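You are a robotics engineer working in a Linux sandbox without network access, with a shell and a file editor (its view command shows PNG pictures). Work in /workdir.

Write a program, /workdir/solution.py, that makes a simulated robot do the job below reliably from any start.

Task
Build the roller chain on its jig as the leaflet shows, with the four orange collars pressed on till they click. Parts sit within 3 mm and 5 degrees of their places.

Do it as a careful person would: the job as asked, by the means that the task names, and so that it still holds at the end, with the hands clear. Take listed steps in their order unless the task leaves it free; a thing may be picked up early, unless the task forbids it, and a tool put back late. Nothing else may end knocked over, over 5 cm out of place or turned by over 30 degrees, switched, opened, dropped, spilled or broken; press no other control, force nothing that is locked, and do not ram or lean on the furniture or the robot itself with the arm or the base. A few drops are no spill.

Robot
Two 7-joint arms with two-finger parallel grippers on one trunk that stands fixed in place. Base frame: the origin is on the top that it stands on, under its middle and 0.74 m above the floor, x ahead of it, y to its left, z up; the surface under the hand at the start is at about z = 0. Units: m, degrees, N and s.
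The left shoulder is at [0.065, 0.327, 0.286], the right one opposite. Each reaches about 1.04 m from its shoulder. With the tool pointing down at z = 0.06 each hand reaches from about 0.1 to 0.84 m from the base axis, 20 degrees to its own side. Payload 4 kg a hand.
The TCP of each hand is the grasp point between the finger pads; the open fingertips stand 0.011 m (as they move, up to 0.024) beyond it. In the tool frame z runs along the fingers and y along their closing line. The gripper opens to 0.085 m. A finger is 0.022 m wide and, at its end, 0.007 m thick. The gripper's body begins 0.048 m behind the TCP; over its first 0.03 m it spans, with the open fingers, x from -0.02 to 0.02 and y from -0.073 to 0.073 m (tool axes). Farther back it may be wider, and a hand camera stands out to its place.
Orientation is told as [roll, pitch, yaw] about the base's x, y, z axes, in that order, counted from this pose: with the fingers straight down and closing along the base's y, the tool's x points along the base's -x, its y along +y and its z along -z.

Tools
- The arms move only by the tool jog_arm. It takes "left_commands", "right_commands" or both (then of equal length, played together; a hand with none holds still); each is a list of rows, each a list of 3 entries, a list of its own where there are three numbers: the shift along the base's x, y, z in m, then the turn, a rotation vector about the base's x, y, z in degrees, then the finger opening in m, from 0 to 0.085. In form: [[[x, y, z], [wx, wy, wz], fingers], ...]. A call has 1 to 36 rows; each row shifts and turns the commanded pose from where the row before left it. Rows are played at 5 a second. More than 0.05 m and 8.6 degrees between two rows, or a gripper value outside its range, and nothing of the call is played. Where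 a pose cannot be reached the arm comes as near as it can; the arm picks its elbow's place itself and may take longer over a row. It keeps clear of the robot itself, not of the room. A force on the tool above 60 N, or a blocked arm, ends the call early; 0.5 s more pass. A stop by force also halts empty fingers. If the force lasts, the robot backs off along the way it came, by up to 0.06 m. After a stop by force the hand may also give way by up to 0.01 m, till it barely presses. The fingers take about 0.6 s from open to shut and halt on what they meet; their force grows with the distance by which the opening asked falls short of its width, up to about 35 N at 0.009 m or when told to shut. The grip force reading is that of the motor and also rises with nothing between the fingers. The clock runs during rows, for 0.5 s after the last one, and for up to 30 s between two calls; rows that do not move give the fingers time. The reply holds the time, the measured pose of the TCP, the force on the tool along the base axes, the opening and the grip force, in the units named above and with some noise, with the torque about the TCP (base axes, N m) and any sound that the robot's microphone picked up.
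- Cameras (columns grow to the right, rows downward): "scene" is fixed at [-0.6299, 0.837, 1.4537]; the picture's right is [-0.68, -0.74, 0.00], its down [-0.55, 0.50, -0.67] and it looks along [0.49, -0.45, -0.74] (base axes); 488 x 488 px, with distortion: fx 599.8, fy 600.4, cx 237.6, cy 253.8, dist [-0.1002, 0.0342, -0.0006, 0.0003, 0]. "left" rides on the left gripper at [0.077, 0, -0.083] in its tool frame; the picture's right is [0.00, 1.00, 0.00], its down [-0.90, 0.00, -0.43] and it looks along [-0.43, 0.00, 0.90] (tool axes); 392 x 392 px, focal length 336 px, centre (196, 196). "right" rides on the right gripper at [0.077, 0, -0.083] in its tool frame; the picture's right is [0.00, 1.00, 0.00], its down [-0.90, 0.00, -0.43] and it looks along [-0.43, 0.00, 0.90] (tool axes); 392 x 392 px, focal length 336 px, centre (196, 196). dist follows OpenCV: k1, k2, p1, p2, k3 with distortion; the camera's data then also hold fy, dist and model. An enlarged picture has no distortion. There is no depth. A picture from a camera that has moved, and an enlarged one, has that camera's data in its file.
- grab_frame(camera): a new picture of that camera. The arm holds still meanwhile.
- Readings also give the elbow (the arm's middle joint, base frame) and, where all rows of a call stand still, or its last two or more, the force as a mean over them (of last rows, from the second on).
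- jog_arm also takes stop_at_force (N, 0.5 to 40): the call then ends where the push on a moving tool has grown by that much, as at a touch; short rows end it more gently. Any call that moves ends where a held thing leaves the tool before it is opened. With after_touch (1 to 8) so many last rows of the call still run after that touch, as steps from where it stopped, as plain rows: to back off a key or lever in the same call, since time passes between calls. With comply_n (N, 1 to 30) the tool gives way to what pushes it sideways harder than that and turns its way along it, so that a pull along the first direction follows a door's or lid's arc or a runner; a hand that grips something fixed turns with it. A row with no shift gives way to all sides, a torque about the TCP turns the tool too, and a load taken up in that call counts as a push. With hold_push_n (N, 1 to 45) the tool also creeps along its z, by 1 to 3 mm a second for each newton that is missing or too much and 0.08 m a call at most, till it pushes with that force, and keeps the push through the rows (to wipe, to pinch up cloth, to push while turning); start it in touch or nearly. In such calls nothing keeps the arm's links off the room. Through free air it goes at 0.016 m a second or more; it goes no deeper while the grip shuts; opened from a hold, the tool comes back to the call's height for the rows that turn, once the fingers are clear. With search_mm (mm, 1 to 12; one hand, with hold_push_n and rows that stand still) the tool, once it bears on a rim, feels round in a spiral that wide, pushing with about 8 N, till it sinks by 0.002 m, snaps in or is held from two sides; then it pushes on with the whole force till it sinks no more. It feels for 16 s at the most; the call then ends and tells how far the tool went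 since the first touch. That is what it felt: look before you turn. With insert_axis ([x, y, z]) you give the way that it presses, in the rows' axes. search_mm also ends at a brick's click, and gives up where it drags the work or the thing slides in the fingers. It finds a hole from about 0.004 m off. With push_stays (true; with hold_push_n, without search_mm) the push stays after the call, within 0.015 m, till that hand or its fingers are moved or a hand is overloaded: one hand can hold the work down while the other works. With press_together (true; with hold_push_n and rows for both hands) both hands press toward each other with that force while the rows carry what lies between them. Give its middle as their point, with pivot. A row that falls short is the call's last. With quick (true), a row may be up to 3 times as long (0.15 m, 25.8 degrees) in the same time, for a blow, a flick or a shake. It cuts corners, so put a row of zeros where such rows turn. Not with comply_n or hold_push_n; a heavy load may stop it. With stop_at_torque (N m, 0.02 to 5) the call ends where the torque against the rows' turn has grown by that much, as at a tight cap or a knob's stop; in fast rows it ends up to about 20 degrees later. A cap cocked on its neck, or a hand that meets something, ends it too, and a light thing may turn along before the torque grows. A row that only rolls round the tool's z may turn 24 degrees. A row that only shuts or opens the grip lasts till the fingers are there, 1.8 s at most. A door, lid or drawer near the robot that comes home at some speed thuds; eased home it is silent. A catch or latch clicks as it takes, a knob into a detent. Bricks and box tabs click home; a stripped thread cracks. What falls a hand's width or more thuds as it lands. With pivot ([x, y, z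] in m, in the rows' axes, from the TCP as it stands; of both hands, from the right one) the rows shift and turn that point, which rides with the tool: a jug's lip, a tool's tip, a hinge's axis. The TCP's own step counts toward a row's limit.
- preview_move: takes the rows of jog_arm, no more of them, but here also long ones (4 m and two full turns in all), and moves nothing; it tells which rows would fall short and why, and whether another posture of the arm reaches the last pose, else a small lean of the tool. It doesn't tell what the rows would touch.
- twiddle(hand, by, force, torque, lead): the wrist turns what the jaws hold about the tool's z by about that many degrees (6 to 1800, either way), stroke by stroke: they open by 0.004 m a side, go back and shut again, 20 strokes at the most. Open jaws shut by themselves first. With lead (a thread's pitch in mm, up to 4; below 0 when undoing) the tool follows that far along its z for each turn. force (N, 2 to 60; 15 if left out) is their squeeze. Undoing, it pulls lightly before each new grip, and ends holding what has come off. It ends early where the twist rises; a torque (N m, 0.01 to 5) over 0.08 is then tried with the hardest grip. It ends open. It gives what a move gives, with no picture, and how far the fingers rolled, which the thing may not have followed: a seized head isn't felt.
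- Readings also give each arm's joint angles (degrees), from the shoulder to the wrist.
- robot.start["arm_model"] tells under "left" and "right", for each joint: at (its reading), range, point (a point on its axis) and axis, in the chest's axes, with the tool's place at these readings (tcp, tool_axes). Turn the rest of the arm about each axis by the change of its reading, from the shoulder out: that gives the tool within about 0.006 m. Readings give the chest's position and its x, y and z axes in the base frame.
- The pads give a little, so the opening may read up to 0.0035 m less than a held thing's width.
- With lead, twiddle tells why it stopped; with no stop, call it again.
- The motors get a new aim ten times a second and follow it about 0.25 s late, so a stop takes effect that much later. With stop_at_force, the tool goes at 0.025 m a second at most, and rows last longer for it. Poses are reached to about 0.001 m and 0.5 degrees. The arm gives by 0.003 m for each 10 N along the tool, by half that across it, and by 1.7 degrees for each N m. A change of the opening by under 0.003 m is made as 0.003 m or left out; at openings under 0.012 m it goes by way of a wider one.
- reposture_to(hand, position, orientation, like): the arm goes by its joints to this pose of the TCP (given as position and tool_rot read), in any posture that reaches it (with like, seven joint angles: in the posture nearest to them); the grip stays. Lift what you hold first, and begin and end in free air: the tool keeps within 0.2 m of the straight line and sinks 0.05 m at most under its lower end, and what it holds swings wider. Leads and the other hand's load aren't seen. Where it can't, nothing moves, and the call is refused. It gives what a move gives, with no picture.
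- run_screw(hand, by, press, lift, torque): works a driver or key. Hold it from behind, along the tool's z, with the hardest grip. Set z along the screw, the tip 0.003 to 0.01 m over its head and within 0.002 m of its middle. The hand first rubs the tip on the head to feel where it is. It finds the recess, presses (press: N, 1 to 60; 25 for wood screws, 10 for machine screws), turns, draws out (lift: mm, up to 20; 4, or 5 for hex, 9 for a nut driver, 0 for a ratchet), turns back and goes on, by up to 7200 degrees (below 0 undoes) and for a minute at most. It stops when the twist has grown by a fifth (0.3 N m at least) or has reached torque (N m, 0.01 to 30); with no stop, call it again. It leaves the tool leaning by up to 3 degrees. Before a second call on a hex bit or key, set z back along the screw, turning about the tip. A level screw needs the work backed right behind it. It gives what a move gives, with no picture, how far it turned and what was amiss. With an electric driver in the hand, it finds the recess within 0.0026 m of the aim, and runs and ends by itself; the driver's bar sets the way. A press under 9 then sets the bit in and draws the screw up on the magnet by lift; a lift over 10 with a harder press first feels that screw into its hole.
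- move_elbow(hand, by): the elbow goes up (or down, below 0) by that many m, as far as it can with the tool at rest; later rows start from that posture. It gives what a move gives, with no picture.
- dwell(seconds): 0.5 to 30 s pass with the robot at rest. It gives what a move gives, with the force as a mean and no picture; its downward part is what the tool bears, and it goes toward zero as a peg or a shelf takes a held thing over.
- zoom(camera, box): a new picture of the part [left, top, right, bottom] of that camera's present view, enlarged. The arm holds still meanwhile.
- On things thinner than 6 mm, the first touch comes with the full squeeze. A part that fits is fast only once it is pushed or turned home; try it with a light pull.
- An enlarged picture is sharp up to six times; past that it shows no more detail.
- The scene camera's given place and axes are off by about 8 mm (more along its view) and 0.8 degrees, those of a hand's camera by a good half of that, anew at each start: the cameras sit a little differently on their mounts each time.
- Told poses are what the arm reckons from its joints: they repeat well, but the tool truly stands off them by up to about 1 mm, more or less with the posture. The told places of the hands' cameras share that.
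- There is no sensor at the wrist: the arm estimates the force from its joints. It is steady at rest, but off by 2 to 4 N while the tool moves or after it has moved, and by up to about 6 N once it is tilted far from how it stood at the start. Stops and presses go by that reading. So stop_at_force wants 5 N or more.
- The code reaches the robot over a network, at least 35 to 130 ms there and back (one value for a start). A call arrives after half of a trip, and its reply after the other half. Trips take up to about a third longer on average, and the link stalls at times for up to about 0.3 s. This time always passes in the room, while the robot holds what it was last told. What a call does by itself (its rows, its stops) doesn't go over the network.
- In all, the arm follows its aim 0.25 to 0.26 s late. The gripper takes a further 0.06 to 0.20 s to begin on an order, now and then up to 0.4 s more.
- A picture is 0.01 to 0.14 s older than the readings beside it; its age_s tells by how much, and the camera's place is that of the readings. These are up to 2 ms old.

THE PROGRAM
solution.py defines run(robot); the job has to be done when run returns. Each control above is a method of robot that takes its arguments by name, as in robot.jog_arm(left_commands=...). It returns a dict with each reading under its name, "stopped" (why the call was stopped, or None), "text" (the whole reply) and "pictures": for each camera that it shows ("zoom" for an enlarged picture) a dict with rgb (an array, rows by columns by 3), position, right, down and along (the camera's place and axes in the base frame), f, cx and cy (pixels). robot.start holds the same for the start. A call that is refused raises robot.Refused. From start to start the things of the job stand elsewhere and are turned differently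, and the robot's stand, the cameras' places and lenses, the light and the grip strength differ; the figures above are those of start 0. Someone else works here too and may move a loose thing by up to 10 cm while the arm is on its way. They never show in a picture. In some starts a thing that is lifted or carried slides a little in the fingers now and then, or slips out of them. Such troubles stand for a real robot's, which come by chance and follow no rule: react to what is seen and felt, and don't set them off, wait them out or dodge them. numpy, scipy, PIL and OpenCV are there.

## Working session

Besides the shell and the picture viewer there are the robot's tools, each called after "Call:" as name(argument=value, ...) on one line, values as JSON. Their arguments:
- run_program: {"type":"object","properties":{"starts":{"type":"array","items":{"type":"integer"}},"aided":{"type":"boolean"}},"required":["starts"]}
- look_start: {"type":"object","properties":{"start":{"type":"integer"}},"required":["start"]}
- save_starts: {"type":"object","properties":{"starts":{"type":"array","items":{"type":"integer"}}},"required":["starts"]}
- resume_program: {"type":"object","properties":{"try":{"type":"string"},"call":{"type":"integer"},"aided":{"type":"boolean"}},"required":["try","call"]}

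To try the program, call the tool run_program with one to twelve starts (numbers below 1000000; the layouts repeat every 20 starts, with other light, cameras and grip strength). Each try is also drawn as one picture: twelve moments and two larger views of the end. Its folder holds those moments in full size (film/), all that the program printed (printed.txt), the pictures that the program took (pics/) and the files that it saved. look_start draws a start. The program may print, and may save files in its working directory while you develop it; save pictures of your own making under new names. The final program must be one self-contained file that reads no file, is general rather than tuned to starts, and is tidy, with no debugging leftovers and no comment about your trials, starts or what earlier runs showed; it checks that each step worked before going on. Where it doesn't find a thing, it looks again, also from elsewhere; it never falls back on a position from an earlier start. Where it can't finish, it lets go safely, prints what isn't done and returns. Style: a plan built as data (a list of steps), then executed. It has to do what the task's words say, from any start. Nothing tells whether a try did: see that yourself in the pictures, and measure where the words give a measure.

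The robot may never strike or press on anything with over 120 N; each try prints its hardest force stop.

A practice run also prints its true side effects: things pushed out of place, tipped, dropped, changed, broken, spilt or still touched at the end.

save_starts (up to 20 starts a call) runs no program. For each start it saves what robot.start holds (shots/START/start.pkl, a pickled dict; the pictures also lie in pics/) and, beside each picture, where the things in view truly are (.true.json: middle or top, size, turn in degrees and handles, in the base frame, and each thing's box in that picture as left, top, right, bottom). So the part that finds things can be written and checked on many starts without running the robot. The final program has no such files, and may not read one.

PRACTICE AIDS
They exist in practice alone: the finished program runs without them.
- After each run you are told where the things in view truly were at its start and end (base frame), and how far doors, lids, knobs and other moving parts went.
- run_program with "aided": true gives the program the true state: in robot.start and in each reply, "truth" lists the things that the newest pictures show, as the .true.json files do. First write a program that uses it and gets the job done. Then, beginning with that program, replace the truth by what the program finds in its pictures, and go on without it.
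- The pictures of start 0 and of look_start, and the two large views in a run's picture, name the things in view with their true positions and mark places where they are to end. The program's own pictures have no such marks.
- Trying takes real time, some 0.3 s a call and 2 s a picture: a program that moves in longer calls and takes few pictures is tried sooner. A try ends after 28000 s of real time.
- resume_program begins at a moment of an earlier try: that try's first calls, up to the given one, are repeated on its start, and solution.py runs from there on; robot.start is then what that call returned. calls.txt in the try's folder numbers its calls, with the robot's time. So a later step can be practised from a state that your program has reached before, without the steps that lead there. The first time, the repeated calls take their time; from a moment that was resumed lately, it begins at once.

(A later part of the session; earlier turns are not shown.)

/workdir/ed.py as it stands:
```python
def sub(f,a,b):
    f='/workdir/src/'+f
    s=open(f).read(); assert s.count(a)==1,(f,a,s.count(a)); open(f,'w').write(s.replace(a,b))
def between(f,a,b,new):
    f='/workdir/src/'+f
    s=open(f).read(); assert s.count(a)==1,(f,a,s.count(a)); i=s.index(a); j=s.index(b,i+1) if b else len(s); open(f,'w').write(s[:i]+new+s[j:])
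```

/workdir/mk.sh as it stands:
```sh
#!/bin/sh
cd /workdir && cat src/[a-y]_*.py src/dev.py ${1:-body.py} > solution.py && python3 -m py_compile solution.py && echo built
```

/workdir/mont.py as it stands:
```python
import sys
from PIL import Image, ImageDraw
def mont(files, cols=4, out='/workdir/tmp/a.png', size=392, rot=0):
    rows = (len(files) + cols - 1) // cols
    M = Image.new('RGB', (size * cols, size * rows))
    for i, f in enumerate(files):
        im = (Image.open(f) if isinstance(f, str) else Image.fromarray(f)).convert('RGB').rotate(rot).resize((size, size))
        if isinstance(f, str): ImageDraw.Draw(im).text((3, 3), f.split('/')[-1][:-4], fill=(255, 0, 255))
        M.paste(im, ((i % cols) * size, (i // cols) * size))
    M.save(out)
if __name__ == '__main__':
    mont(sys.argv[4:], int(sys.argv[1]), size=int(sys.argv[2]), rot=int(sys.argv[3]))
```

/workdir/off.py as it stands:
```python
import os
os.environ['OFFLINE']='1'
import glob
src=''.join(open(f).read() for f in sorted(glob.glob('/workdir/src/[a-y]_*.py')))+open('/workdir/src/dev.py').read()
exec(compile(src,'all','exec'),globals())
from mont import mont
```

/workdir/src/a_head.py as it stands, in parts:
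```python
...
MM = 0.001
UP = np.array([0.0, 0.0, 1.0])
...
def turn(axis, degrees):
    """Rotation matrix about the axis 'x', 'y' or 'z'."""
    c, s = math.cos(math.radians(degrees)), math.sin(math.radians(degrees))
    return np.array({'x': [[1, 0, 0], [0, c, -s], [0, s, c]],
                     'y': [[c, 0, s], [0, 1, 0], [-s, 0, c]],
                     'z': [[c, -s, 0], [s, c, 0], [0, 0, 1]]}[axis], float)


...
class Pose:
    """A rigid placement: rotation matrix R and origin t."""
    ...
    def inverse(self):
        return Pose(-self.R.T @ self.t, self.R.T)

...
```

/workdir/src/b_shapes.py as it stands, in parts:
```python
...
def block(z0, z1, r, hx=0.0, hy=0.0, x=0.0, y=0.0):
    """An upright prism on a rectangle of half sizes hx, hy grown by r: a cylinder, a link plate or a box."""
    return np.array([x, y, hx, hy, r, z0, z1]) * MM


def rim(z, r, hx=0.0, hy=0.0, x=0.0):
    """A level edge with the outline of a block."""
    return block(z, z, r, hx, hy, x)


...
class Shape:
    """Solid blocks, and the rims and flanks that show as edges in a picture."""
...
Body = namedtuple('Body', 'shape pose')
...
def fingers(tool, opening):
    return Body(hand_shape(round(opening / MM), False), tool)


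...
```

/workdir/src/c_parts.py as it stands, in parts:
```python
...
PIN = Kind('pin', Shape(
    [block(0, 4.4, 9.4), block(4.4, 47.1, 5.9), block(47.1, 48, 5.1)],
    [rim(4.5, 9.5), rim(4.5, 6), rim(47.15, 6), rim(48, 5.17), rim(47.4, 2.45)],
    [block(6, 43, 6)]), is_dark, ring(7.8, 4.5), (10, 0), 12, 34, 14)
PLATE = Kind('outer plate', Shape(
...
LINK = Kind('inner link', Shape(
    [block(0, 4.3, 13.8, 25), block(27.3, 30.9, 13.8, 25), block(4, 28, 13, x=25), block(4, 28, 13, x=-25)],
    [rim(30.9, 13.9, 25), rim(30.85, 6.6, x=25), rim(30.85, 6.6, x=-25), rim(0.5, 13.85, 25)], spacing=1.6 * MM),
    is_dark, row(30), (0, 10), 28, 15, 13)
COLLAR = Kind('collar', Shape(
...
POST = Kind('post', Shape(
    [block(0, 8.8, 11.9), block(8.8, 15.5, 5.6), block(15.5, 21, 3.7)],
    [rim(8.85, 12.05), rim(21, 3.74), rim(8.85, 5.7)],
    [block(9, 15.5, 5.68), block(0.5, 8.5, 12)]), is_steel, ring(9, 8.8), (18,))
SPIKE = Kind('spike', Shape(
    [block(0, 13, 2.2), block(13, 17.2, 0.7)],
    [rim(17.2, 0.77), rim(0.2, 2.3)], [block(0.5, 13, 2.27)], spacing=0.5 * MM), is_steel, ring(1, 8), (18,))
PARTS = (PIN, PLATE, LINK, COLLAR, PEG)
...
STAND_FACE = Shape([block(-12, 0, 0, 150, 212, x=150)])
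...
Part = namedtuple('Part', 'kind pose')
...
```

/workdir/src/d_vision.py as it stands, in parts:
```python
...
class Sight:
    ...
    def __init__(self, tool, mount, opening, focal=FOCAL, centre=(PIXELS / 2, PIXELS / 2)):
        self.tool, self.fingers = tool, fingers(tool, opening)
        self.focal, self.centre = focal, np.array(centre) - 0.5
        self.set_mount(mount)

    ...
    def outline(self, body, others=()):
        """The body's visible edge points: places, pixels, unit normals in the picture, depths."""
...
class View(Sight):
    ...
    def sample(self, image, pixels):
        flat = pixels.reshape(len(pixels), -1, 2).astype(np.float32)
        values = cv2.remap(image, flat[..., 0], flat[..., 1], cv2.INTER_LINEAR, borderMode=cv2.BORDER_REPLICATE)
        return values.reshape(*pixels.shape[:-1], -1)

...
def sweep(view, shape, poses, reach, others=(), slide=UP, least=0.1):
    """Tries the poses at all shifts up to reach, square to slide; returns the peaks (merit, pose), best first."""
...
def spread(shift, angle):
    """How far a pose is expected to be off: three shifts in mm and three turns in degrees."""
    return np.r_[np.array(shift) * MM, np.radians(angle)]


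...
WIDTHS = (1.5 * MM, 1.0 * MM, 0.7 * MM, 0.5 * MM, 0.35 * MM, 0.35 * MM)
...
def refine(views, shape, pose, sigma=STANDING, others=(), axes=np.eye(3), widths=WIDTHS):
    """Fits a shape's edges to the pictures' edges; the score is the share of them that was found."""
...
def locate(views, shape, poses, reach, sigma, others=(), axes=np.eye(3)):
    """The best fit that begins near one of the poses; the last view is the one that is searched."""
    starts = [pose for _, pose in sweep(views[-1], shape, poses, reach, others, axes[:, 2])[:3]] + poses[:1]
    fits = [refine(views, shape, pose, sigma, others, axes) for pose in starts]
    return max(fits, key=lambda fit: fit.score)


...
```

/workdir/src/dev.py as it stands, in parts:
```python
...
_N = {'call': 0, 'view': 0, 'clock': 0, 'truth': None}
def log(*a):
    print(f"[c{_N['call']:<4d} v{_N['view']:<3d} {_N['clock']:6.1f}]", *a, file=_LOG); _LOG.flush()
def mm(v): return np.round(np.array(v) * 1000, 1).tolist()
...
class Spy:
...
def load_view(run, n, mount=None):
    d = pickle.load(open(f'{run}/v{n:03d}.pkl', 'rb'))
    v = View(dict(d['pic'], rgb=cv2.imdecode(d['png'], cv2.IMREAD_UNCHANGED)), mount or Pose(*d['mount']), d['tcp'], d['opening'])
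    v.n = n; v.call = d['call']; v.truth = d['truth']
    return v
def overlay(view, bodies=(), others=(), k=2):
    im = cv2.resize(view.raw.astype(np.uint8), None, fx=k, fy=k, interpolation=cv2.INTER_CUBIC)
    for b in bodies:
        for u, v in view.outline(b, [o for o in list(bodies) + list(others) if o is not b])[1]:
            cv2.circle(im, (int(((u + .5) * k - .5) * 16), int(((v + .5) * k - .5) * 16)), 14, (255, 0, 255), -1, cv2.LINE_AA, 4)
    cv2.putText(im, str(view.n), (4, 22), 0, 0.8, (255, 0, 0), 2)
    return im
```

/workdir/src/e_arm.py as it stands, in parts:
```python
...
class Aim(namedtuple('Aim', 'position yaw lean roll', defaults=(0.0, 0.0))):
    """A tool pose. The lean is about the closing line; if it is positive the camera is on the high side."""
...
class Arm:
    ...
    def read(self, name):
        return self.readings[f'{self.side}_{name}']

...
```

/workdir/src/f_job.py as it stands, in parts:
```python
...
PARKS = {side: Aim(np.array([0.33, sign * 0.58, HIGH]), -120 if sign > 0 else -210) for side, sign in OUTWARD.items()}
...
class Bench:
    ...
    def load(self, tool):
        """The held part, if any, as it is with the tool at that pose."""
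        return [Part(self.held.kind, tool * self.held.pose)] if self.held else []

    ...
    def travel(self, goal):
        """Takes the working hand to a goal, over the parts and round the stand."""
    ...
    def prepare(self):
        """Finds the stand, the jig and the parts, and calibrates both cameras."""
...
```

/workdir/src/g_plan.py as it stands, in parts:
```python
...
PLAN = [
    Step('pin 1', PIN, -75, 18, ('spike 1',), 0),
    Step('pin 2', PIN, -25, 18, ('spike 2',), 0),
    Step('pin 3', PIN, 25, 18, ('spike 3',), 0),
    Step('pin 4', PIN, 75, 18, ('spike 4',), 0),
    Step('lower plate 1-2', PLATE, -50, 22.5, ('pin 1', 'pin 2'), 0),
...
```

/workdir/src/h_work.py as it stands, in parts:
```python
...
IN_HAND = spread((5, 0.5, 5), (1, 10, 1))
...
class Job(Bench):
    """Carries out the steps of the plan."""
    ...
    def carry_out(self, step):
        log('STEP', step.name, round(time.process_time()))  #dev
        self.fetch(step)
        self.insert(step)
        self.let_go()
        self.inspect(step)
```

View /workdir/tmp/a.png

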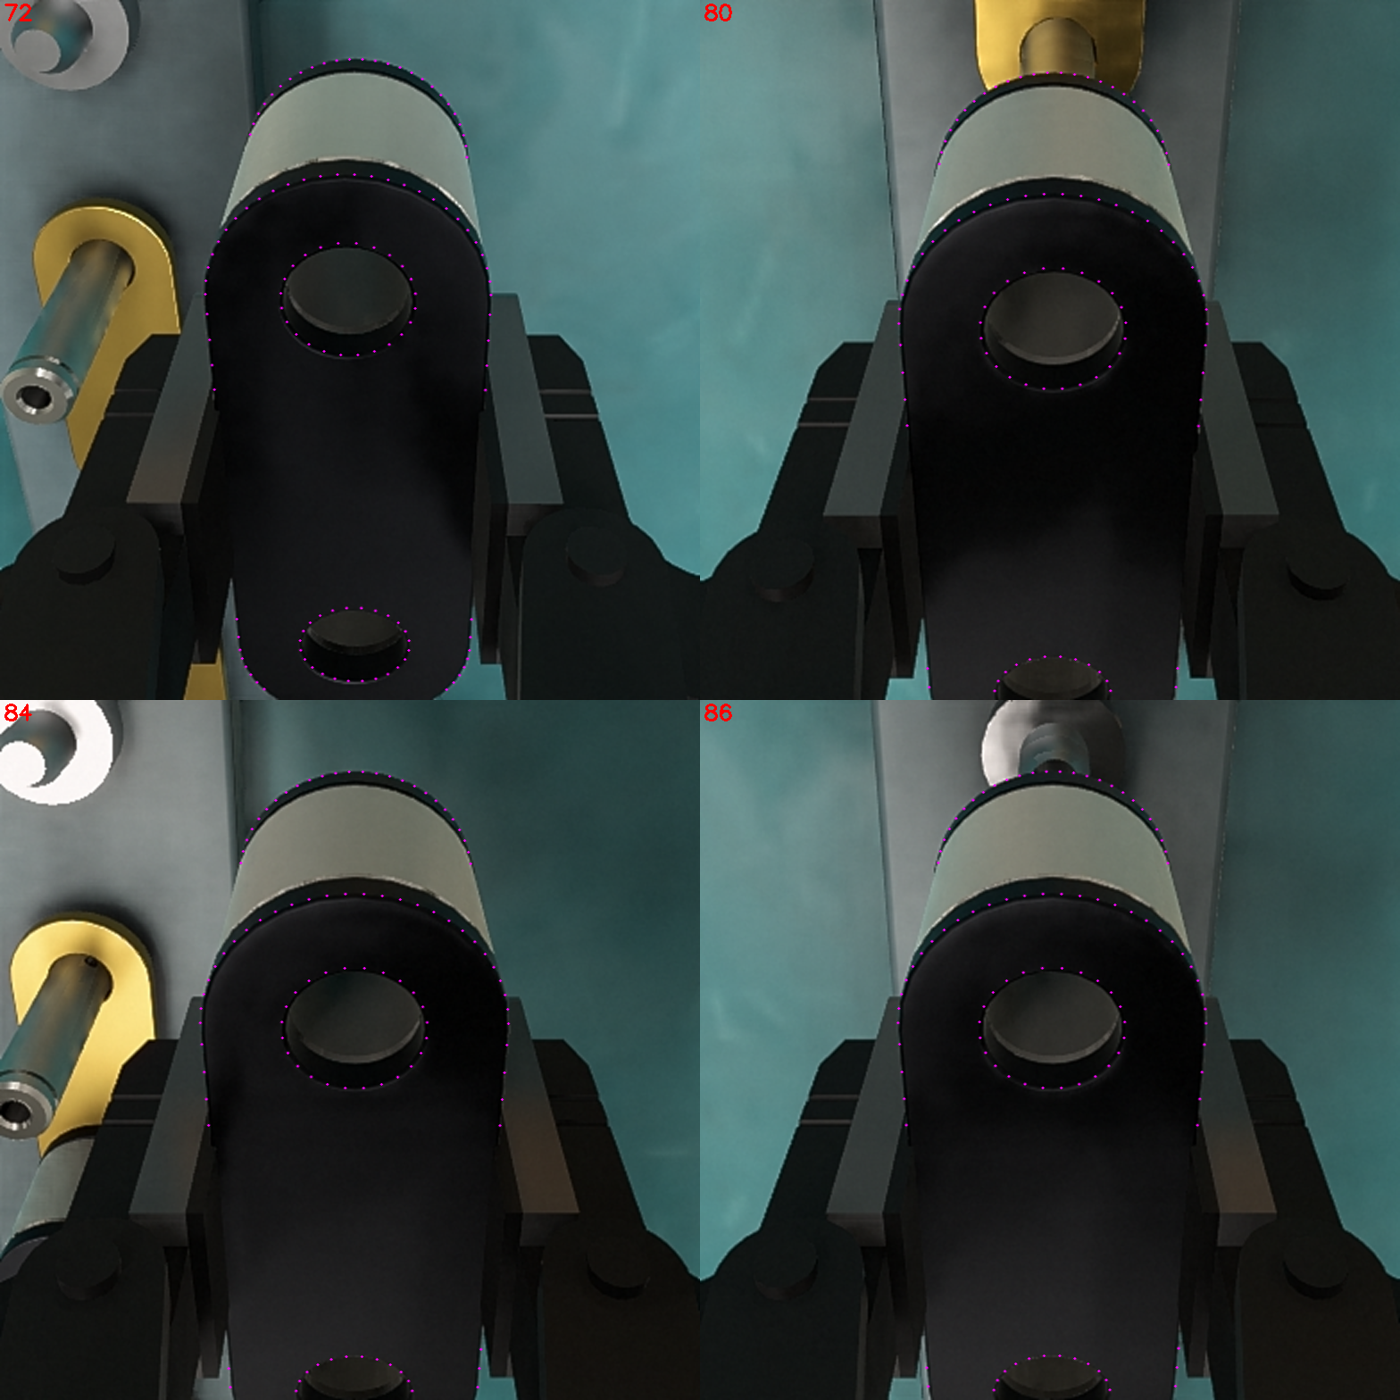

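```bash
cd /workdir; cat > t7.py <<'E'
exec(open('off.py').read())
from scipy.optimize import minimize
data=[]
for n in (70,71,72,74,75,76,77,78,80,81,82,83,84,86):
    v=load_view('runs/015_start11',n)
    t=min((t for t in v.truth if t['name']=='inner link'),key=lambda t:math.dist(t['centre'],v.tool.t))
    pose=Pose(np.array(t['centre'])-0.0155*UP,turn('z',t['yaw']))
    f=refine([v],LINK.shape,pose,spread((2,2,0.5),(.3,.3,2)))
    print(n,round(f.score,2),f.count,mm(f.pose.t-pose.t),round(f.pose.tilt,1))
    data.append((v,f.pose))
def merit(z,r,x=25):
    tot=0;n=0
    for v,pose in data:
        sh=Shape(LINK.shape.blocks[:1]+[block(27.6,30.9,13.6,25),block(4,28,12,x=25),block(4,28,12,x=-25)],[rim(z,r,x=25),rim(z,r,x=-25)])
        pts,px,nm,d=v.outline(Body(sh,pose))
        loc=pose.inverse()(pts); k=np.abs(loc[:,0])>0.027
        if k.sum()<3: continue
        px,nm=px[k],nm[k]
        g=np.linalg.norm(v.sample(v.smooth,px+0.7*nm)-v.sample(v.smooth,px-0.7*nm),axis=1)
        tot+=g.sum(); n+=len(g)
    return tot/max(n,1)
for zs,rs in ((np.arange(3.6,7,0.3),np.arange(12.2,14.3,0.3)),(np.arange(24.6,28.5,0.3),np.arange(12.2,14.3,0.3))):
    print('     ',rs.round(1))
    for z in zs: print(round(z,1),np.array([merit(z,r) for r in rs]).round(0))
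E
python3 t7.py
```

```text
70 0.9 163 [-0.0, 0.4, -0.3] 0.4
71 0.92 162 [0.1, -0.5, 0.9] 0.3
72 0.78 126 [0.7, 0.5, 0.2] 0.1
74 0.83 127 [0.6, -0.2, 0.4] 0.1
75 0.75 163 [-0.1, 0.0, 0.6] 0.1
76 0.92 162 [0.2, -0.0, 0.4] 0.2
77 0.91 162 [0.3, -0.0, 0.3] 0.2
78 0.84 102 [-0.1, -0.1, 0.4] 0.1
80 0.83 102 [-0.5, -0.5, 0.1] 0.2
81 0.81 162 [0.0, 0.3, 0.0] 0.5
82 0.88 162 [0.5, -0.1, -0.1] 0.2
83 0.92 162 [0.4, 0.2, 0.4] 0.3
84 0.8 103 [-0.1, 0.0, 0.4] 0.2
86 0.78 103 [-0.3, -0.0, 0.1] 0.2
      [12.2 12.5 12.8 13.1 13.4 13.7 14.  14.3]
3.6 [ 0.  0.  0.  0.  0. 67. 29. 29.]
3.9 [ 0.  0.  0.  0.  0. 80. 30. 28.]
4.2 [ 3.  2.  3.  4. 35. 83. 34. 29.]
4.5 [ 3.  3.  3.  3. 20. 80. 49. 29.]
4.8 [ 3.  3.  3.  3. 11. 70. 65. 27.]
5.1 [ 3.  3.  3.  3.  6. 55. 76. 27.]
5.4 [ 3.  3.  3.  3.  5. 41. 79. 36.]
5.7 [ 4.  3.  3.  3.  4. 30. 74. 49.]
6.0 [ 4.  3.  3.  3.  4. 22. 65. 59.]
6.3 [ 4.  3.  3.  3.  4. 18. 53. 64.]
6.6 [ 4.  3.  3.  3.  4. 15. 44. 62.]
6.9 [ 5.  4.  3.  3.  3. 13. 36. 57.]
      [12.2 12.5 12.8 13.1 13.4 13.7 14.  14.3]
24.6 [44. 75. 50. 50. 46. 30. 14.  7.]
24.9 [20. 72. 59. 51. 50. 34. 15.  7.]
25.2 [ 0. 46. 63. 53. 54. 39. 17.  8.]
25.5 [ 0. 21. 66. 57. 57. 45. 19.  9.]
25.8 [ 0.  0. 47. 59. 59. 51. 22.  9.]
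26.1 [ 0.  0. 21. 58. 62. 58. 27. 10.]
26.4 [ 0.  0.  0. 44. 63. 65. 32. 12.]
26.7 [ 0.  0.  0. 21. 56. 71. 39. 14.]
27.0 [ 0.  0.  0.  0. 41. 76. 50. 16.]
27.3 [ 0.  0.  0.  0. 25. 73. 61. 20.]
27.6 [ 0.  0.  0.  0.  0. 60. 73. 27.]
27.9 [ 0.  0.  0.  0.  0. 45. 79. 36.]
28.2 [ 0.  0.  0.  0.  0. 33. 75. 47.]
```

```bash
cd /workdir; python3 - <<'E'
from ed import *
sub('c_parts.py','''    [rim(30.9, 13.9, 25), rim(30.85, 6.6, x=25), rim(30.85, 6.6, x=-25), rim(0.5, 13.85, 25)], spacing=1.6 * MM),
''','''    [rim(30.9, 13.9, 25), rim(30.85, 6.6, x=25), rim(30.85, 6.6, x=-25), rim(0.5, 13.85, 25), rim(27.3, 13.82, 25),
     rim(4.3, 13.7, x=25), rim(4.3, 13.7, x=-25)],
    [block(5, 26.5, 13.5, x=25), block(5, 26.5, 13.5, x=-25)], spacing=1.6 * MM),
''')
E
cat > t7.py <<'E'
exec(open('off.py').read())
data=[];ims=[]
for n in (70,71,72,74,75,76,77,78,80,81,82,83,84,86):
    v=load_view('runs/015_start11',n)
    t=min((t for t in v.truth if t['name']=='inner link'),key=lambda t:math.dist(t['centre'],v.tool.t))
    pose=Pose(np.array(t['centre'])-0.0155*UP,turn('z',t['yaw']))
    f=refine([v],LINK.shape,pose,spread((2,2,2),(.3,.3,2)))
    print(n,round(f.score,2),f.count,mm(f.pose.t-pose.t),round(f.pose.tilt,1))
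    data.append((v,f.pose))
    if n in (71,75,82,86): ims.append(overlay(v,[Part(LINK,f.pose)]))
    if n in (72,74,78,80,84,86):
        held=v.tool.inverse()*f.pose
        point=Pose(held(LINK.grip_height*UP))
        out=[]
        for pitch in (0,-6,6,3,-3):
            for z in (0,-4,4):
                p=v.tool*point*Pose(z*MM*UP,turn('y',pitch))*point.inverse()*held
                for _,q in sweep(v,LINK.shape,[p],0.008,(),v.tool.R[:,2])[:1]:
                    g=refine([v],LINK.shape,q,IN_HAND,axes=v.tool.R)
                    out.append((round(float(g.score),2),round(g.pose.tilt,1),round(1000*math.dist(g.pose.t,f.pose.t),1)))
        print(sorted(out)[::-1])
mont(ims,2,'tmp/a.png',700)
E
python3 t7.py
```

```text
70 0.9 227 [0.3, -0.5, 1.1] 0.3
71 0.88 227 [0.1, -0.6, 1.1] 0.3
72 0.81 192 [0.7, 0.5, 0.3] 0.0
[(0.83, 0.5, 0.3), (0.83, 0.3, 0.2), (0.77, 0.3, 0.3), (0.69, 1.9, 1.2), (0.69, 0.3, 2.4), (0.61, 3.9, 2.7), (0.54, 1.3, 3.2), (0.53, 1.3, 2.8), (0.5, 2.0, 3.1), (0.49, 4.8, 3.7), (0.46, 2.7, 5.1), (0.45, 4.5, 2.1), (0.42, 5.8, 4.3), (0.42, 4.5, 4.6), (0.41, 4.0, 2.6)]
74 0.82 193 [0.6, -0.2, 0.4] 0.2
[(0.82, 0.3, 0.0), (0.81, 0.2, 0.1), (0.8, 0.5, 0.1), (0.71, 0.7, 1.9), (0.67, 1.9, 1.3), (0.64, 1.3, 3.5), (0.55, 3.5, 2.5), (0.54, 1.7, 3.0), (0.51, 2.3, 3.1), (0.45, 4.5, 3.6), (0.44, 2.1, 4.4), (0.43, 5.0, 4.8), (0.39, 4.3, 2.7), (0.38, 6.3, 4.5), (0.37, 5.1, 1.6)]
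75 0.8 227 [-0.1, -0.0, 0.7] 0.3
76 0.86 225 [0.4, 0.1, 0.6] 0.2
77 0.87 227 [0.3, 0.0, 0.3] 0.3
78 0.83 170 [-0.1, -0.0, 0.5] 0.1
[(0.85, 0.2, 0.0), (0.79, 0.6, 1.8), (0.77, 0.5, 0.8), (0.76, 0.9, 2.4), (0.76, 0.6, 0.3), (0.67, 1.9, 0.8), (0.65, 3.1, 1.3), (0.63, 1.5, 1.9), (0.59, 1.5, 2.1), (0.56, 4.2, 3.8), (0.47, 5.5, 3.4), (0.45, 5.3, 2.5), (0.45, 4.1, 3.4), (0.44, 4.8, 3.7), (0.41, 4.5, 3.3)]
80 0.83 170 [-0.5, -0.4, 0.2] 0.1
[(0.85, 0.3, 0.3), (0.8, 0.5, 0.2), (0.74, 0.9, 3.3), (0.69, 2.2, 0.8), (0.63, 3.3, 3.1), (0.61, 2.0, 2.6), (0.58, 1.4, 1.9), (0.57, 4.1, 3.0), (0.56, 4.3, 1.9), (0.56, 3.0, 3.6), (0.49, 4.4, 2.8), (0.47, 5.5, 3.4), (0.47, 5.3, 2.5), (0.45, 4.3, 3.1), (0.43, 4.8, 3.8)]
81 0.79 226 [0.0, 0.2, -0.0] 0.1
82 0.92 224 [0.7, 0.1, 0.3] 0.2
83 0.9 228 [0.5, 0.4, 0.6] 0.3
84 0.83 171 [-0.1, 0.1, 0.5] 0.3
[(0.83, 0.4, 0.1), (0.72, 1.0, 1.4), (0.71, 0.3, 2.8), (0.7, 2.3, 0.9), (0.59, 2.4, 2.5), (0.59, 1.8, 1.3), (0.57, 1.9, 3.3), (0.57, 0.9, 2.0), (0.54, 4.7, 2.0), (0.54, 4.6, 3.1), (0.47, 5.0, 2.5), (0.45, 5.4, 3.8), (0.43, 4.1, 3.3), (0.42, 4.5, 3.8), (0.4, 4.7, 3.3)]
86 0.83 171 [-0.2, 0.0, 0.3] 0.3
[(0.83, 0.6, 0.2), (0.69, 0.6, 3.5), (0.64, 2.6, 0.9), (0.63, 2.9, 2.7), (0.59, 3.2, 3.5), (0.59, 1.6, 1.2), (0.57, 1.3, 2.2), (0.55, 3.4, 3.9), (0.52, 5.2, 4.2), (0.52, 4.7, 2.0), (0.46, 2.0, 4.2), (0.45, 4.9, 2.5), (0.45, 4.6, 3.2), (0.42, 4.2, 3.2), (0.41, 4.5, 3.7)]
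```

View /workdir/tmp/a.png

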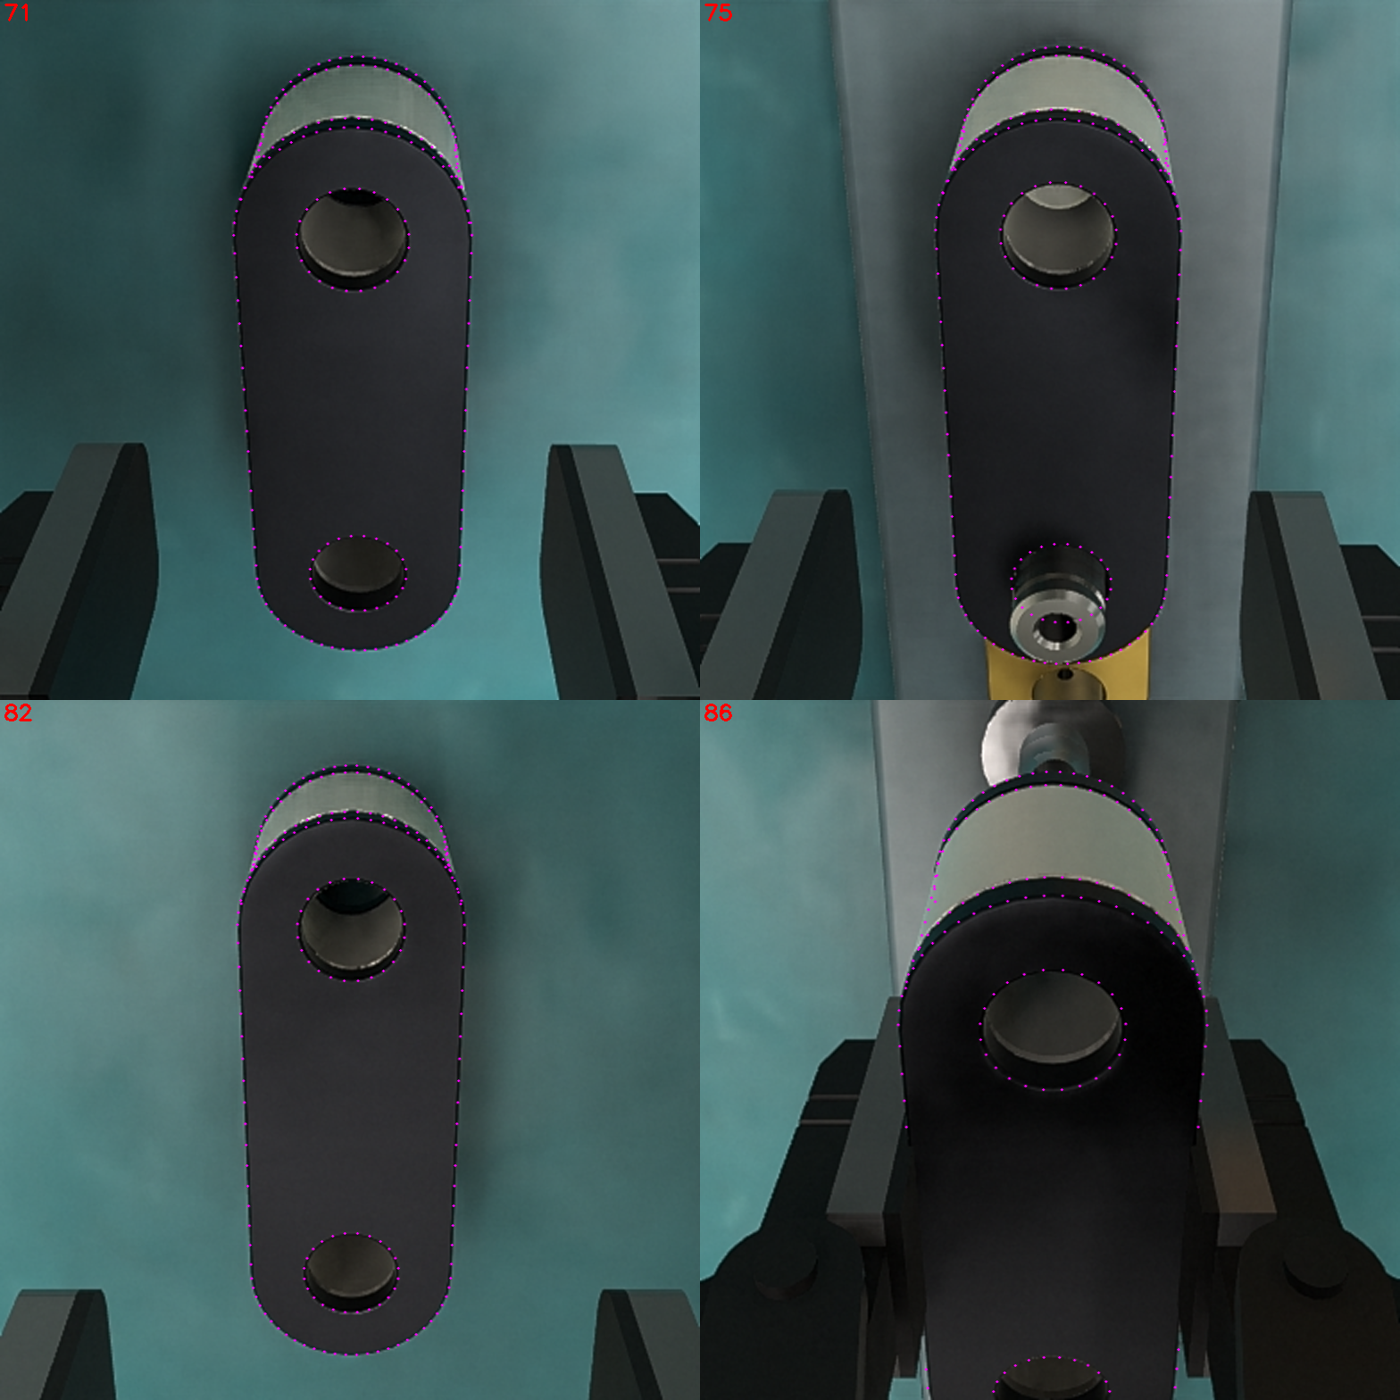

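```bash
cd /workdir; python3 - <<'E'
from ed import *
between('d_vision.py','def locate','def find_stand','''def locate(views, shape, poses, reach, sigma, others=(), axes=np.eye(3)):
    """The best fit that begins near one of the poses, of which the first is the likeliest."""
    def fit_from(pose, widths=WIDTHS):
        return refine(views, shape, pose, sigma, others, axes, widths)

    peaks = sweep(views[-1], shape, poses, reach, others, axes[:, 2])
    likely = fit_from(poses[0])
    fits = sorted((fit_from(pose) for _, pose in peaks[:4]), key=lambda fit: -fit.score)[:2]
    fits += [fit_from(fit.pose, (2.5 * MM, 1.5 * MM, *WIDTHS)) for fit in fits if fit.score > likely.score - 0.1]
    return max([likely] + fits, key=lambda fit: fit.score + 0.03 * (fit is likely))


''')
E
cat >> src/dev.py <<'E'
KINDS = {k.name: k for k in (*PARTS, POST, SPIKE)}
def _enc(o):
    if isinstance(o, Pose): return ('Pose', o.t, o.R)
    if isinstance(o, Part): return ('Part', o.kind.name, _enc(o.pose))
    if isinstance(o, Body): return ('Body', 'STAND_FACE' if o.shape is STAND_FACE else 'STAND_BACK', _enc(o.pose))
    if isinstance(o, Aim): return ('Aim', tuple(o))
    if isinstance(o, list): return ['list'] + [_enc(x) for x in o]
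    if isinstance(o, dict): return {k: _enc(x) for k, x in o.items()}
    return ('raw', o)
def _dec(o):
    if isinstance(o, dict): return {k: _dec(x) for k, x in o.items()}
    if o[0] == 'list': return [_dec(x) for x in o[1:]]
    if o[0] == 'Pose': return Pose(o[1], o[2])
    if o[0] == 'Part': return Part(KINDS[o[1]], _dec(o[2]))
    if o[0] == 'Body': return Body(globals()[o[1]], _dec(o[2]))
    if o[0] == 'Aim': return Aim(*o[1])
    return o[1]
def save_state(job, index):
    d = dict(job={k: _enc(getattr(job, k)) for k in ('jig', 'stand', 'loose', 'built', 'held')}, side=job.arm.side, index=index,
             arms={s: {k: _enc(getattr(a, k)) for k in ('grip', 'mount', 'aim')} for s, a in job.arms.items()}, readings={k: v for k, v in job.arm.readings.items() if k not in ('pictures', 'truth')})
    pickle.dump(d, open(f'state_{_N["call"]}.pkl', 'wb'))
def load_state(job, path):
    d = pickle.load(open(path, 'rb'))
    for k, v in d['job'].items(): setattr(job, k, _dec(v))
    for s, a in d['arms'].items():
        for k, v in a.items(): setattr(job.arms[s], k, _dec(v))
    job.arm = job.arms[d['side']]
    return d['index']
def offline_job(path):
    class R: start = pickle.load(open(path, 'rb'))['readings']; Refused = Exception
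    job = Job(R); return job, load_state(job, path)
E
cat > body.py <<'E'
def run(robot):
    robot = Spy(robot)
    job = Job(robot)
    try:
        job.prepare()
        for index, step in enumerate(PLAN):
            save_state(job, index)
            job.carry_out(step)
        job.travel(PARKS[job.arm.side])
    except Trouble as t:
        log('TROUBLE', t); print('TROUBLE', t)
E
./mk.sh
```

```text
built
```

Call:
run_program(starts=[11], aided=true)

```text
start 11: the program ran to its end; ended at 192 s after 83 calls; force stops 0; side effects: ch pin0 is still touched; picture: runs/016_start11/film.png
truly, at the start (base frame, m): chain jig middle [0.27, 0.02, 0.019], turned -90.0 degrees; chain pin middle [0.362, 0.415, 0.034], turned -88.0 degrees; chain pin middle [0.363, 0.363, 0.034], turned -18.0 degrees; chain pin middle [0.364, 0.311, 0.034], turned 52.0 degrees; chain pin middle [0.366, 0.259, 0.034], turned 122.0 degrees; carrier peg middle [0.423, 0.373, 0.04], turned 92.0 degrees; carrier peg middle [0.425, 0.304, 0.04], turned 92.0 degrees; outer plate middle [0.231, -0.234, 0.022], turned -107.0 degrees; outer plate middle [0.197, -0.341, 0.022], turned -107.0 degrees; outer plate middle [0.288, -0.251, 0.022], turned -107.0 degrees; outer plate middle [0.255, -0.358, 0.022], turned -107.0 degrees; inner link middle [0.412, -0.158, 0.015], turned -69.0 degrees; inner link middle [0.379, -0.383, 0.015], turned -107.0 degrees; inner link middle [0.501, -0.248, 0.015], turned -116.0 degrees; snap collar middle [0.307, 0.413, 0.015], turned 92.0 degrees; snap collar middle [0.308, 0.361, 0.015], turned 92.0 degrees
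truly, at the end (base frame, m): chain jig middle [0.27, 0.02, 0.019], turned -90.0 degrees; chain pin middle [0.268, -0.058, 0.059], turned -118.0 degrees; chain pin middle [0.363, 0.363, 0.034], turned -18.0 degrees; chain pin middle [0.364, 0.311, 0.034], turned 52.0 degrees; chain pin middle [0.366, 0.259, 0.034], turned 122.0 degrees; carrier peg middle [0.423, 0.373, 0.04], turned 92.0 degrees; carrier peg middle [0.425, 0.304, 0.04], turned 92.0 degrees; outer plate middle [0.231, -0.234, 0.022], turned -107.0 degrees; outer plate middle [0.197, -0.341, 0.022], turned -107.0 degrees; outer plate middle [0.288, -0.251, 0.022], turned -107.0 degrees; outer plate middle [0.255, -0.358, 0.022], turned -107.0 degrees; inner link middle [0.412, -0.158, 0.015], turned -69.0 degrees; inner link middle [0.379, -0.383, 0.015], turned -107.0 degrees; inner link middle [0.501, -0.248, 0.015], turned -116.0 degrees; snap collar middle [0.307, 0.413, 0.015], turned 92.0 degrees; snap collar middle [0.308, 0.361, 0.015], turned 92.0 degrees
TROUBLE the pin did not go home
```

```bash
cd /workdir; sed -n '/STEP inner link 4-B/,$p' runs/016_start11/log.txt | cut -c1-220;  grep -h held runs/016_start11/log.txt | cut -c1-150 | head -18
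```

```text
[c76   v37   183.1]    held 0.83 71 moved [5.3, -0.0, -5.3] [ 0.1 -4.3  0. ] err[2.6, 3.5, 5.0] tilt 0
[c79   v39   185.7]    held 0.81 72 moved [-0.1, -0.0, 0.1] [-0.   0.1 -0. ] err[2.2, 4.0, 6.2] tilt 4
```

```bash
cd /workdir; sed -n '/STEP pin 1/,$p' runs/016_start11/log.txt | cut -c1-200; cat > t7.py <<'E'
exec(open('off.py').read())
ims=[]
v=load_view('runs/016_start11',36)
t=min((t for t in v.truth if t['name']=='chain pin'),key=lambda t:math.dist(t['centre'],v.tool.t)); print(t)
pose=Pose(np.array(t['centre'])-0.024*UP)
f=refine([v],PIN.shape,pose,IN_HAND,axes=v.tool.R); print(f.score,f.count,mm(f.pose.t-pose.t),f.pose.tilt)
ims.append(overlay(v,[Part(PIN,f.pose)]))
held=v.tool.inverse()*f.pose
point=Pose(held(PIN.grip_height*UP))
p=v.tool*Pose((0.0053,0,-0.0053))*point*Pose(R=turn('y',-4.3))*point.inverse()*held
f=refine([v],PIN.shape,p,IN_HAND,axes=v.tool.R); print(f.score,f.count,mm(f.pose.t-pose.t),f.pose.tilt)
ims.append(overlay(v,[Part(PIN,f.pose)]))
mont(ims,2,'tmp/a.png',784)
E
python3 t7.py
```

```text
[c65   v34   131.6] STEP pin 1 62
[c65   v34   131.6]   grasp 1.7 left <[361.9, 414.7, 53.9] y-90.0 l0.0 r0.0>
[c67   v35   166.2]    pinpoint [361.9, 415.0, 10.0] -0.6 0.9 err[-0.2, 0.1, 0.0] tilt 0
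[c69   v36   167.8]    pinpoint [361.9, 415.2, 10.1] -0.8 0.91 err[-0.1, 0.2, 0.1] tilt 0
[c70   v36   169.6]    miss 2.2 <[362.2, 413.7, 93.4] y-90.1 l0.1 r0.1> <[361.8, 415.2, 95.0] y-90.0 l0.0 r0.0>
[c73   v36   175.9]    gripped 11.9 31.8 [0.8, -0.6, 1.7] miss [-0.1, 0.2, 0.6]
[c74   v36   178.1]   seating 0.5 <[270.3, -54.6, 62.6] y-119.3 l0.2 r-0.0>
[c76   v37   183.1]    held 0.83 71 moved [5.3, -0.0, -5.3] [ 0.1 -4.3  0. ] err[2.6, 3.5, 5.0] tilt 0
[c77   v38   183.1]    support spike 1 0.9 61 [-74.9, 0.1, 35.2] 0.1
[c79   v39   185.7]    held 0.81 72 moved [-0.1, -0.0, 0.1] [-0.   0.1 -0. ] err[2.2, 4.0, 6.2] tilt 4
[c80   v39   187.5]    miss 1.2 <[267.8, -59.8, 79.3] y-119.3 l4.4 r-0.2> <[267.6, -59.4, 78.2] y-119.3 l4.4 r0.0>
[c81   v39   188.8]    miss 1.2 <[267.6, -59.8, 79.3] y-119.3 l4.4 r0.3> <[267.6, -59.4, 78.2] y-119.3 l4.4 r0.0>
[c82   v39   190.2]    miss 1.3 <[268.0, -59.9, 79.3] y-119.3 l4.3 r-0.2> <[267.6, -59.4, 78.2] y-119.3 l4.4 r0.0>
[c82   v39   190.2]    start [0.4, -0.5, 22.3] [-1.1, 0.1, 6.8]
[c83   v39   191.8]    > jog_arm stopped in row 5 (left hand): the force on the tool changed by as much as was asked; the commanded pose now lies on the row's line, as far along as the tool got | stop
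[c83   v39   191.8]    end [0.0, -0.2, 22.3] [1.0, -0.1, 1.6] [0.1, 0.27, 0.02] 11.9
[c83   v39   191.8] TROUBLE the pin did not go home
{'name': 'chain pin', 'centre': [0.27, -0.055, 0.109], 'size': [0.019, 0.019, 0.048], 'yaw': -118.0, 'tilt': 0, 'foot_top_z': [0.085, 0.133]}
0.83048296 73 [0.5, 0.3, 0.1] 0.3183703699470414
0.8035831 70 [1.7, 2.0, 5.0] 4.211459345568773
```

View /workdir/tmp/a.png

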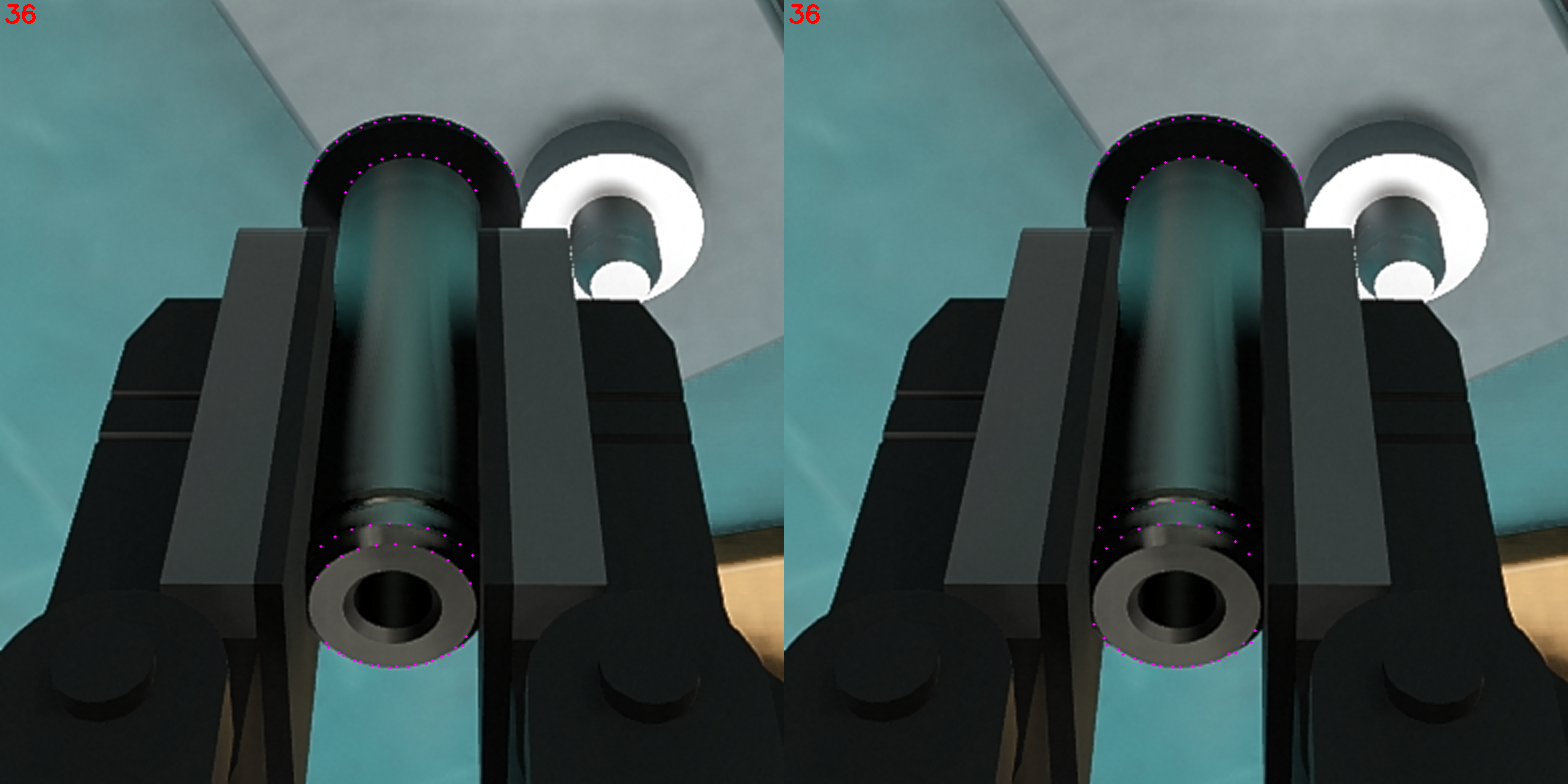

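```bash
cd /workdir; python3 - <<'E'
from ed import *
sub('d_vision.py',"self.tool, self.fingers = tool, fingers(tool, opening)","self.tool, self.fingers = tool, fingers(tool, opening + 2.4 * MM)")
sub('c_parts.py',"""    [block(0, 4.4, 9.4), block(4.4, 47.1, 5.9), block(47.1, 48, 5.1)],
    [rim(4.5, 9.5), rim(4.5, 6), rim(47.15, 6), rim(48, 5.17), rim(47.4, 2.45)],
    [block(6, 43, 6)]),""","""    [block(0, 4.4, 9.4), block(4.4, 47.1, 5.9), block(48, 48, 0)],
    [rim(4.5, 9.5), rim(4.5, 6), rim(47.15, 6), rim(48, 5.17), rim(48, 3.05), rim(47.4, 2.45)],
    [block(6, 43, 6)], spacing=MM),""")
E
cat > t7.py <<'E'
exec(open('off.py').read())
data=[];ims=[]
import re
for run in ('runs/015_start11','runs/016_start11'):
  for n in [int(m[1])-1 for m in re.finditer(r' v(\d+) .*(pinpoint|held|inspect)',open(run+'/log.txt').read())]:
    if n>57: break
    v=load_view(run,n)
    t=min((t for t in v.truth if t['name']=='chain pin'),key=lambda t:math.dist(t['centre'],v.tool.t))
    pose=Pose(np.array(t['centre'])-0.024*UP)
    f=refine([v],PIN.shape,pose,spread((2,2,2),(1,1,2)))
    print(n,round(f.score,2),f.count,mm(f.pose.t-pose.t),round(f.pose.tilt,1))
    data.append((v,f.pose))
    if n in (35,36,39,42,): ims.append(overlay(v,[Part(PIN,f.pose)]))
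def merit(z,r,blocks):
    tot=0;n=0
    for v,pose in data:
        sh=Shape(blocks,[rim(z,r)])
        pts,px,nm,d=v.outline(Body(sh,pose))
        if len(px)<3: continue
        g=np.linalg.norm(v.sample(v.smooth,px+0.7*nm)-v.sample(v.smooth,px-0.7*nm),axis=1)
        tot+=g.sum(); n+=len(g)
    return tot/max(n,1)
for zs,rs,bl in ((np.arange(47,48.5,0.2),np.arange(2.2,3.4,0.15),[block(0,40,5)]),(np.arange(43,48.4,0.25),np.arange(4.9,6.3,0.15),[block(0,47,4.8)]),(np.arange(3,5.6,0.3),np.arange(9,10,0.15),[block(0,47,5.9),block(0,3,9)]),(np.arange(3.6,6,0.3),np.arange(5.6,6.5,0.15),[block(0,47,5.5)])):
    print('     ',rs.round(2))
    for z in zs: print(round(z,2),np.array([merit(z,r,bl) for r in rs]).round(0))
mont(ims[:4],2,'tmp/a.png',700)
E
python3 t7.py
```

```text
34 0.93 218 [0.1, -0.1, 0.5] 0.3
35 0.91 218 [0.2, -0.0, 0.6] 0.3
36 0.55 171 [-0.4, -0.4, -0.6] 0.2
38 0.76 175 [-0.1, 0.3, 0.7] 0.2
39 0.9 219 [0.3, -0.3, 0.7] 0.3
40 0.93 218 [-0.0, 0.1, 0.5] 0.3
41 0.93 218 [0.0, 0.0, 0.5] 0.3
42 0.78 172 [0.3, 0.6, 1.0] 0.9
44 0.52 172 [-0.8, -1.1, -1.9] 0.4
45 0.92 218 [0.2, -0.3, 0.7] 0.3
46 0.92 218 [0.3, 0.2, 1.0] 0.3
47 0.93 218 [0.2, 0.1, 0.5] 0.3
48 0.71 171 [-0.1, 0.3, 0.8] 0.4
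50 0.76 171 [0.2, 0.5, 1.0] 0.4
51 0.91 218 [-0.0, -0.1, 0.8] 0.3
52 0.94 218 [0.6, 0.3, 0.6] 0.3
53 0.94 218 [0.6, 0.1, 0.5] 0.3
54 0.74 171 [0.6, -0.0, 0.7] 0.5
56 0.49 175 [-0.9, -0.8, -1.2] 0.4
57 0.9 218 [0.1, -0.2, 0.4] 0.3
34 0.91 218 [-0.1, 0.1, 0.1] 0.2
35 0.91 218 [-0.1, 0.2, 0.1] 0.1
36 0.75 175 [0.2, -0.0, -0.2] 0.3
38 0.49 157 [0.7, 1.6, 0.1] 1.8
      [2.2  2.35 2.5  2.65 2.8  2.95 3.1  3.25]
47.0 [32. 42. 51. 47. 29. 16. 12. 13.]
47.2 [23. 53. 69. 47. 23. 16. 14. 16.]
47.4 [18. 60. 69. 38. 28. 21. 18. 22.]
47.6 [29. 51. 47. 33. 36. 33. 29. 29.]
47.8 [36. 33. 27. 27. 34. 52. 51. 28.]
48.0 [29. 21. 18. 20. 29. 66. 70. 22.]
48.2 [21. 16. 15. 18. 35. 63. 62. 28.]
48.4 [18. 14. 16. 25. 41. 45. 44. 35.]
      [4.9  5.05 5.2  5.35 5.5  5.65 5.8  5.95 6.1  6.25]
43.0 [14. 14. 13. 16. 21. 18. 14. 11. 10.  8.]
43.25 [14. 14. 15. 14. 19. 22. 18. 13. 10.  8.]
43.5 [12. 14. 15. 14. 16. 22. 22. 16. 11.  8.]
43.75 [12. 13. 15. 16. 15. 17. 23. 23. 13.  8.]
44.0 [10. 11. 15. 17. 17. 17. 17. 27. 21.  9.]
44.25 [10. 11. 11. 16. 21. 19. 15. 18. 27. 14.]
44.5 [10. 11. 11. 12. 18. 22. 20. 12. 22. 19.]
44.75 [10. 11. 11. 11. 13. 19. 25. 17. 16. 17.]
45.0 [13. 12. 11. 11. 12. 13. 22. 23. 14. 16.]
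45.25 [16. 15. 12. 12. 11. 11. 13. 24. 17. 16.]
45.5 [14. 15. 14. 13. 12.  9. 10. 18. 22. 18.]
45.75 [13. 13. 15. 15. 12. 10. 10. 14. 20. 21.]
46.0 [13. 12. 13. 13. 14. 13. 12. 13. 17. 20.]
46.25 [13. 11. 10. 13. 15. 15. 14. 14. 18. 21.]
46.5 [13. 10. 10. 12. 15. 17. 17. 18. 21. 20.]
46.75 [13. 11. 11. 12. 14. 17. 22. 23. 21. 17.]
47.0 [17. 14. 13. 13. 15. 18. 24. 27. 21. 14.]
47.25 [24. 19. 17. 16. 19. 21. 19. 25. 19. 10.]
47.5 [26. 30. 25. 24. 25. 18. 16. 16. 14. 11.]
47.75 [14. 37. 48. 34. 19. 13. 12. 10. 10. 11.]
48.0 [ 6. 33. 69. 38. 13. 10.  9.  8.  8.  9.]
48.25 [14. 33. 48. 41. 21.  9.  8.  8.  8.  8.]
      [9.   9.15 9.3  9.45 9.6  9.75 9.9 ]
3.0 [30. 27. 25. 27. 20. 14. 14.]
3.3 [31. 33. 28. 30. 28. 19. 14.]
3.6 [23. 35. 36. 34. 36. 26. 13.]
3.9 [13. 27. 40. 42. 43. 31. 13.]
4.2 [ 8. 17. 33. 52. 50. 32. 16.]
4.5 [ 6. 11. 24. 51. 53. 33. 21.]
4.8 [ 5.  9. 23. 41. 45. 35. 26.]
5.1 [ 4. 10. 24. 31. 32. 33. 29.]
5.4 [ 5. 13. 22. 24. 23. 26. 28.]
      [5.6  5.75 5.9  6.05 6.2  6.35 6.5 ]
3.6 [21. 20. 13.  9.  8.  6.  5.]
3.9 [19. 23. 19. 11.  8.  6.  5.]
4.2 [17. 22. 24. 17.  9.  6.  6.]
4.5 [17. 20. 25. 23. 12.  7.  6.]
4.8 [16. 19. 24. 27. 18.  8.  6.]
5.1 [12. 18. 23. 27. 23. 13.  7.]
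5.4 [ 8. 14. 21. 26. 24. 19. 11.]
5.7 [ 6. 10. 17. 24. 24. 21. 16.]
```

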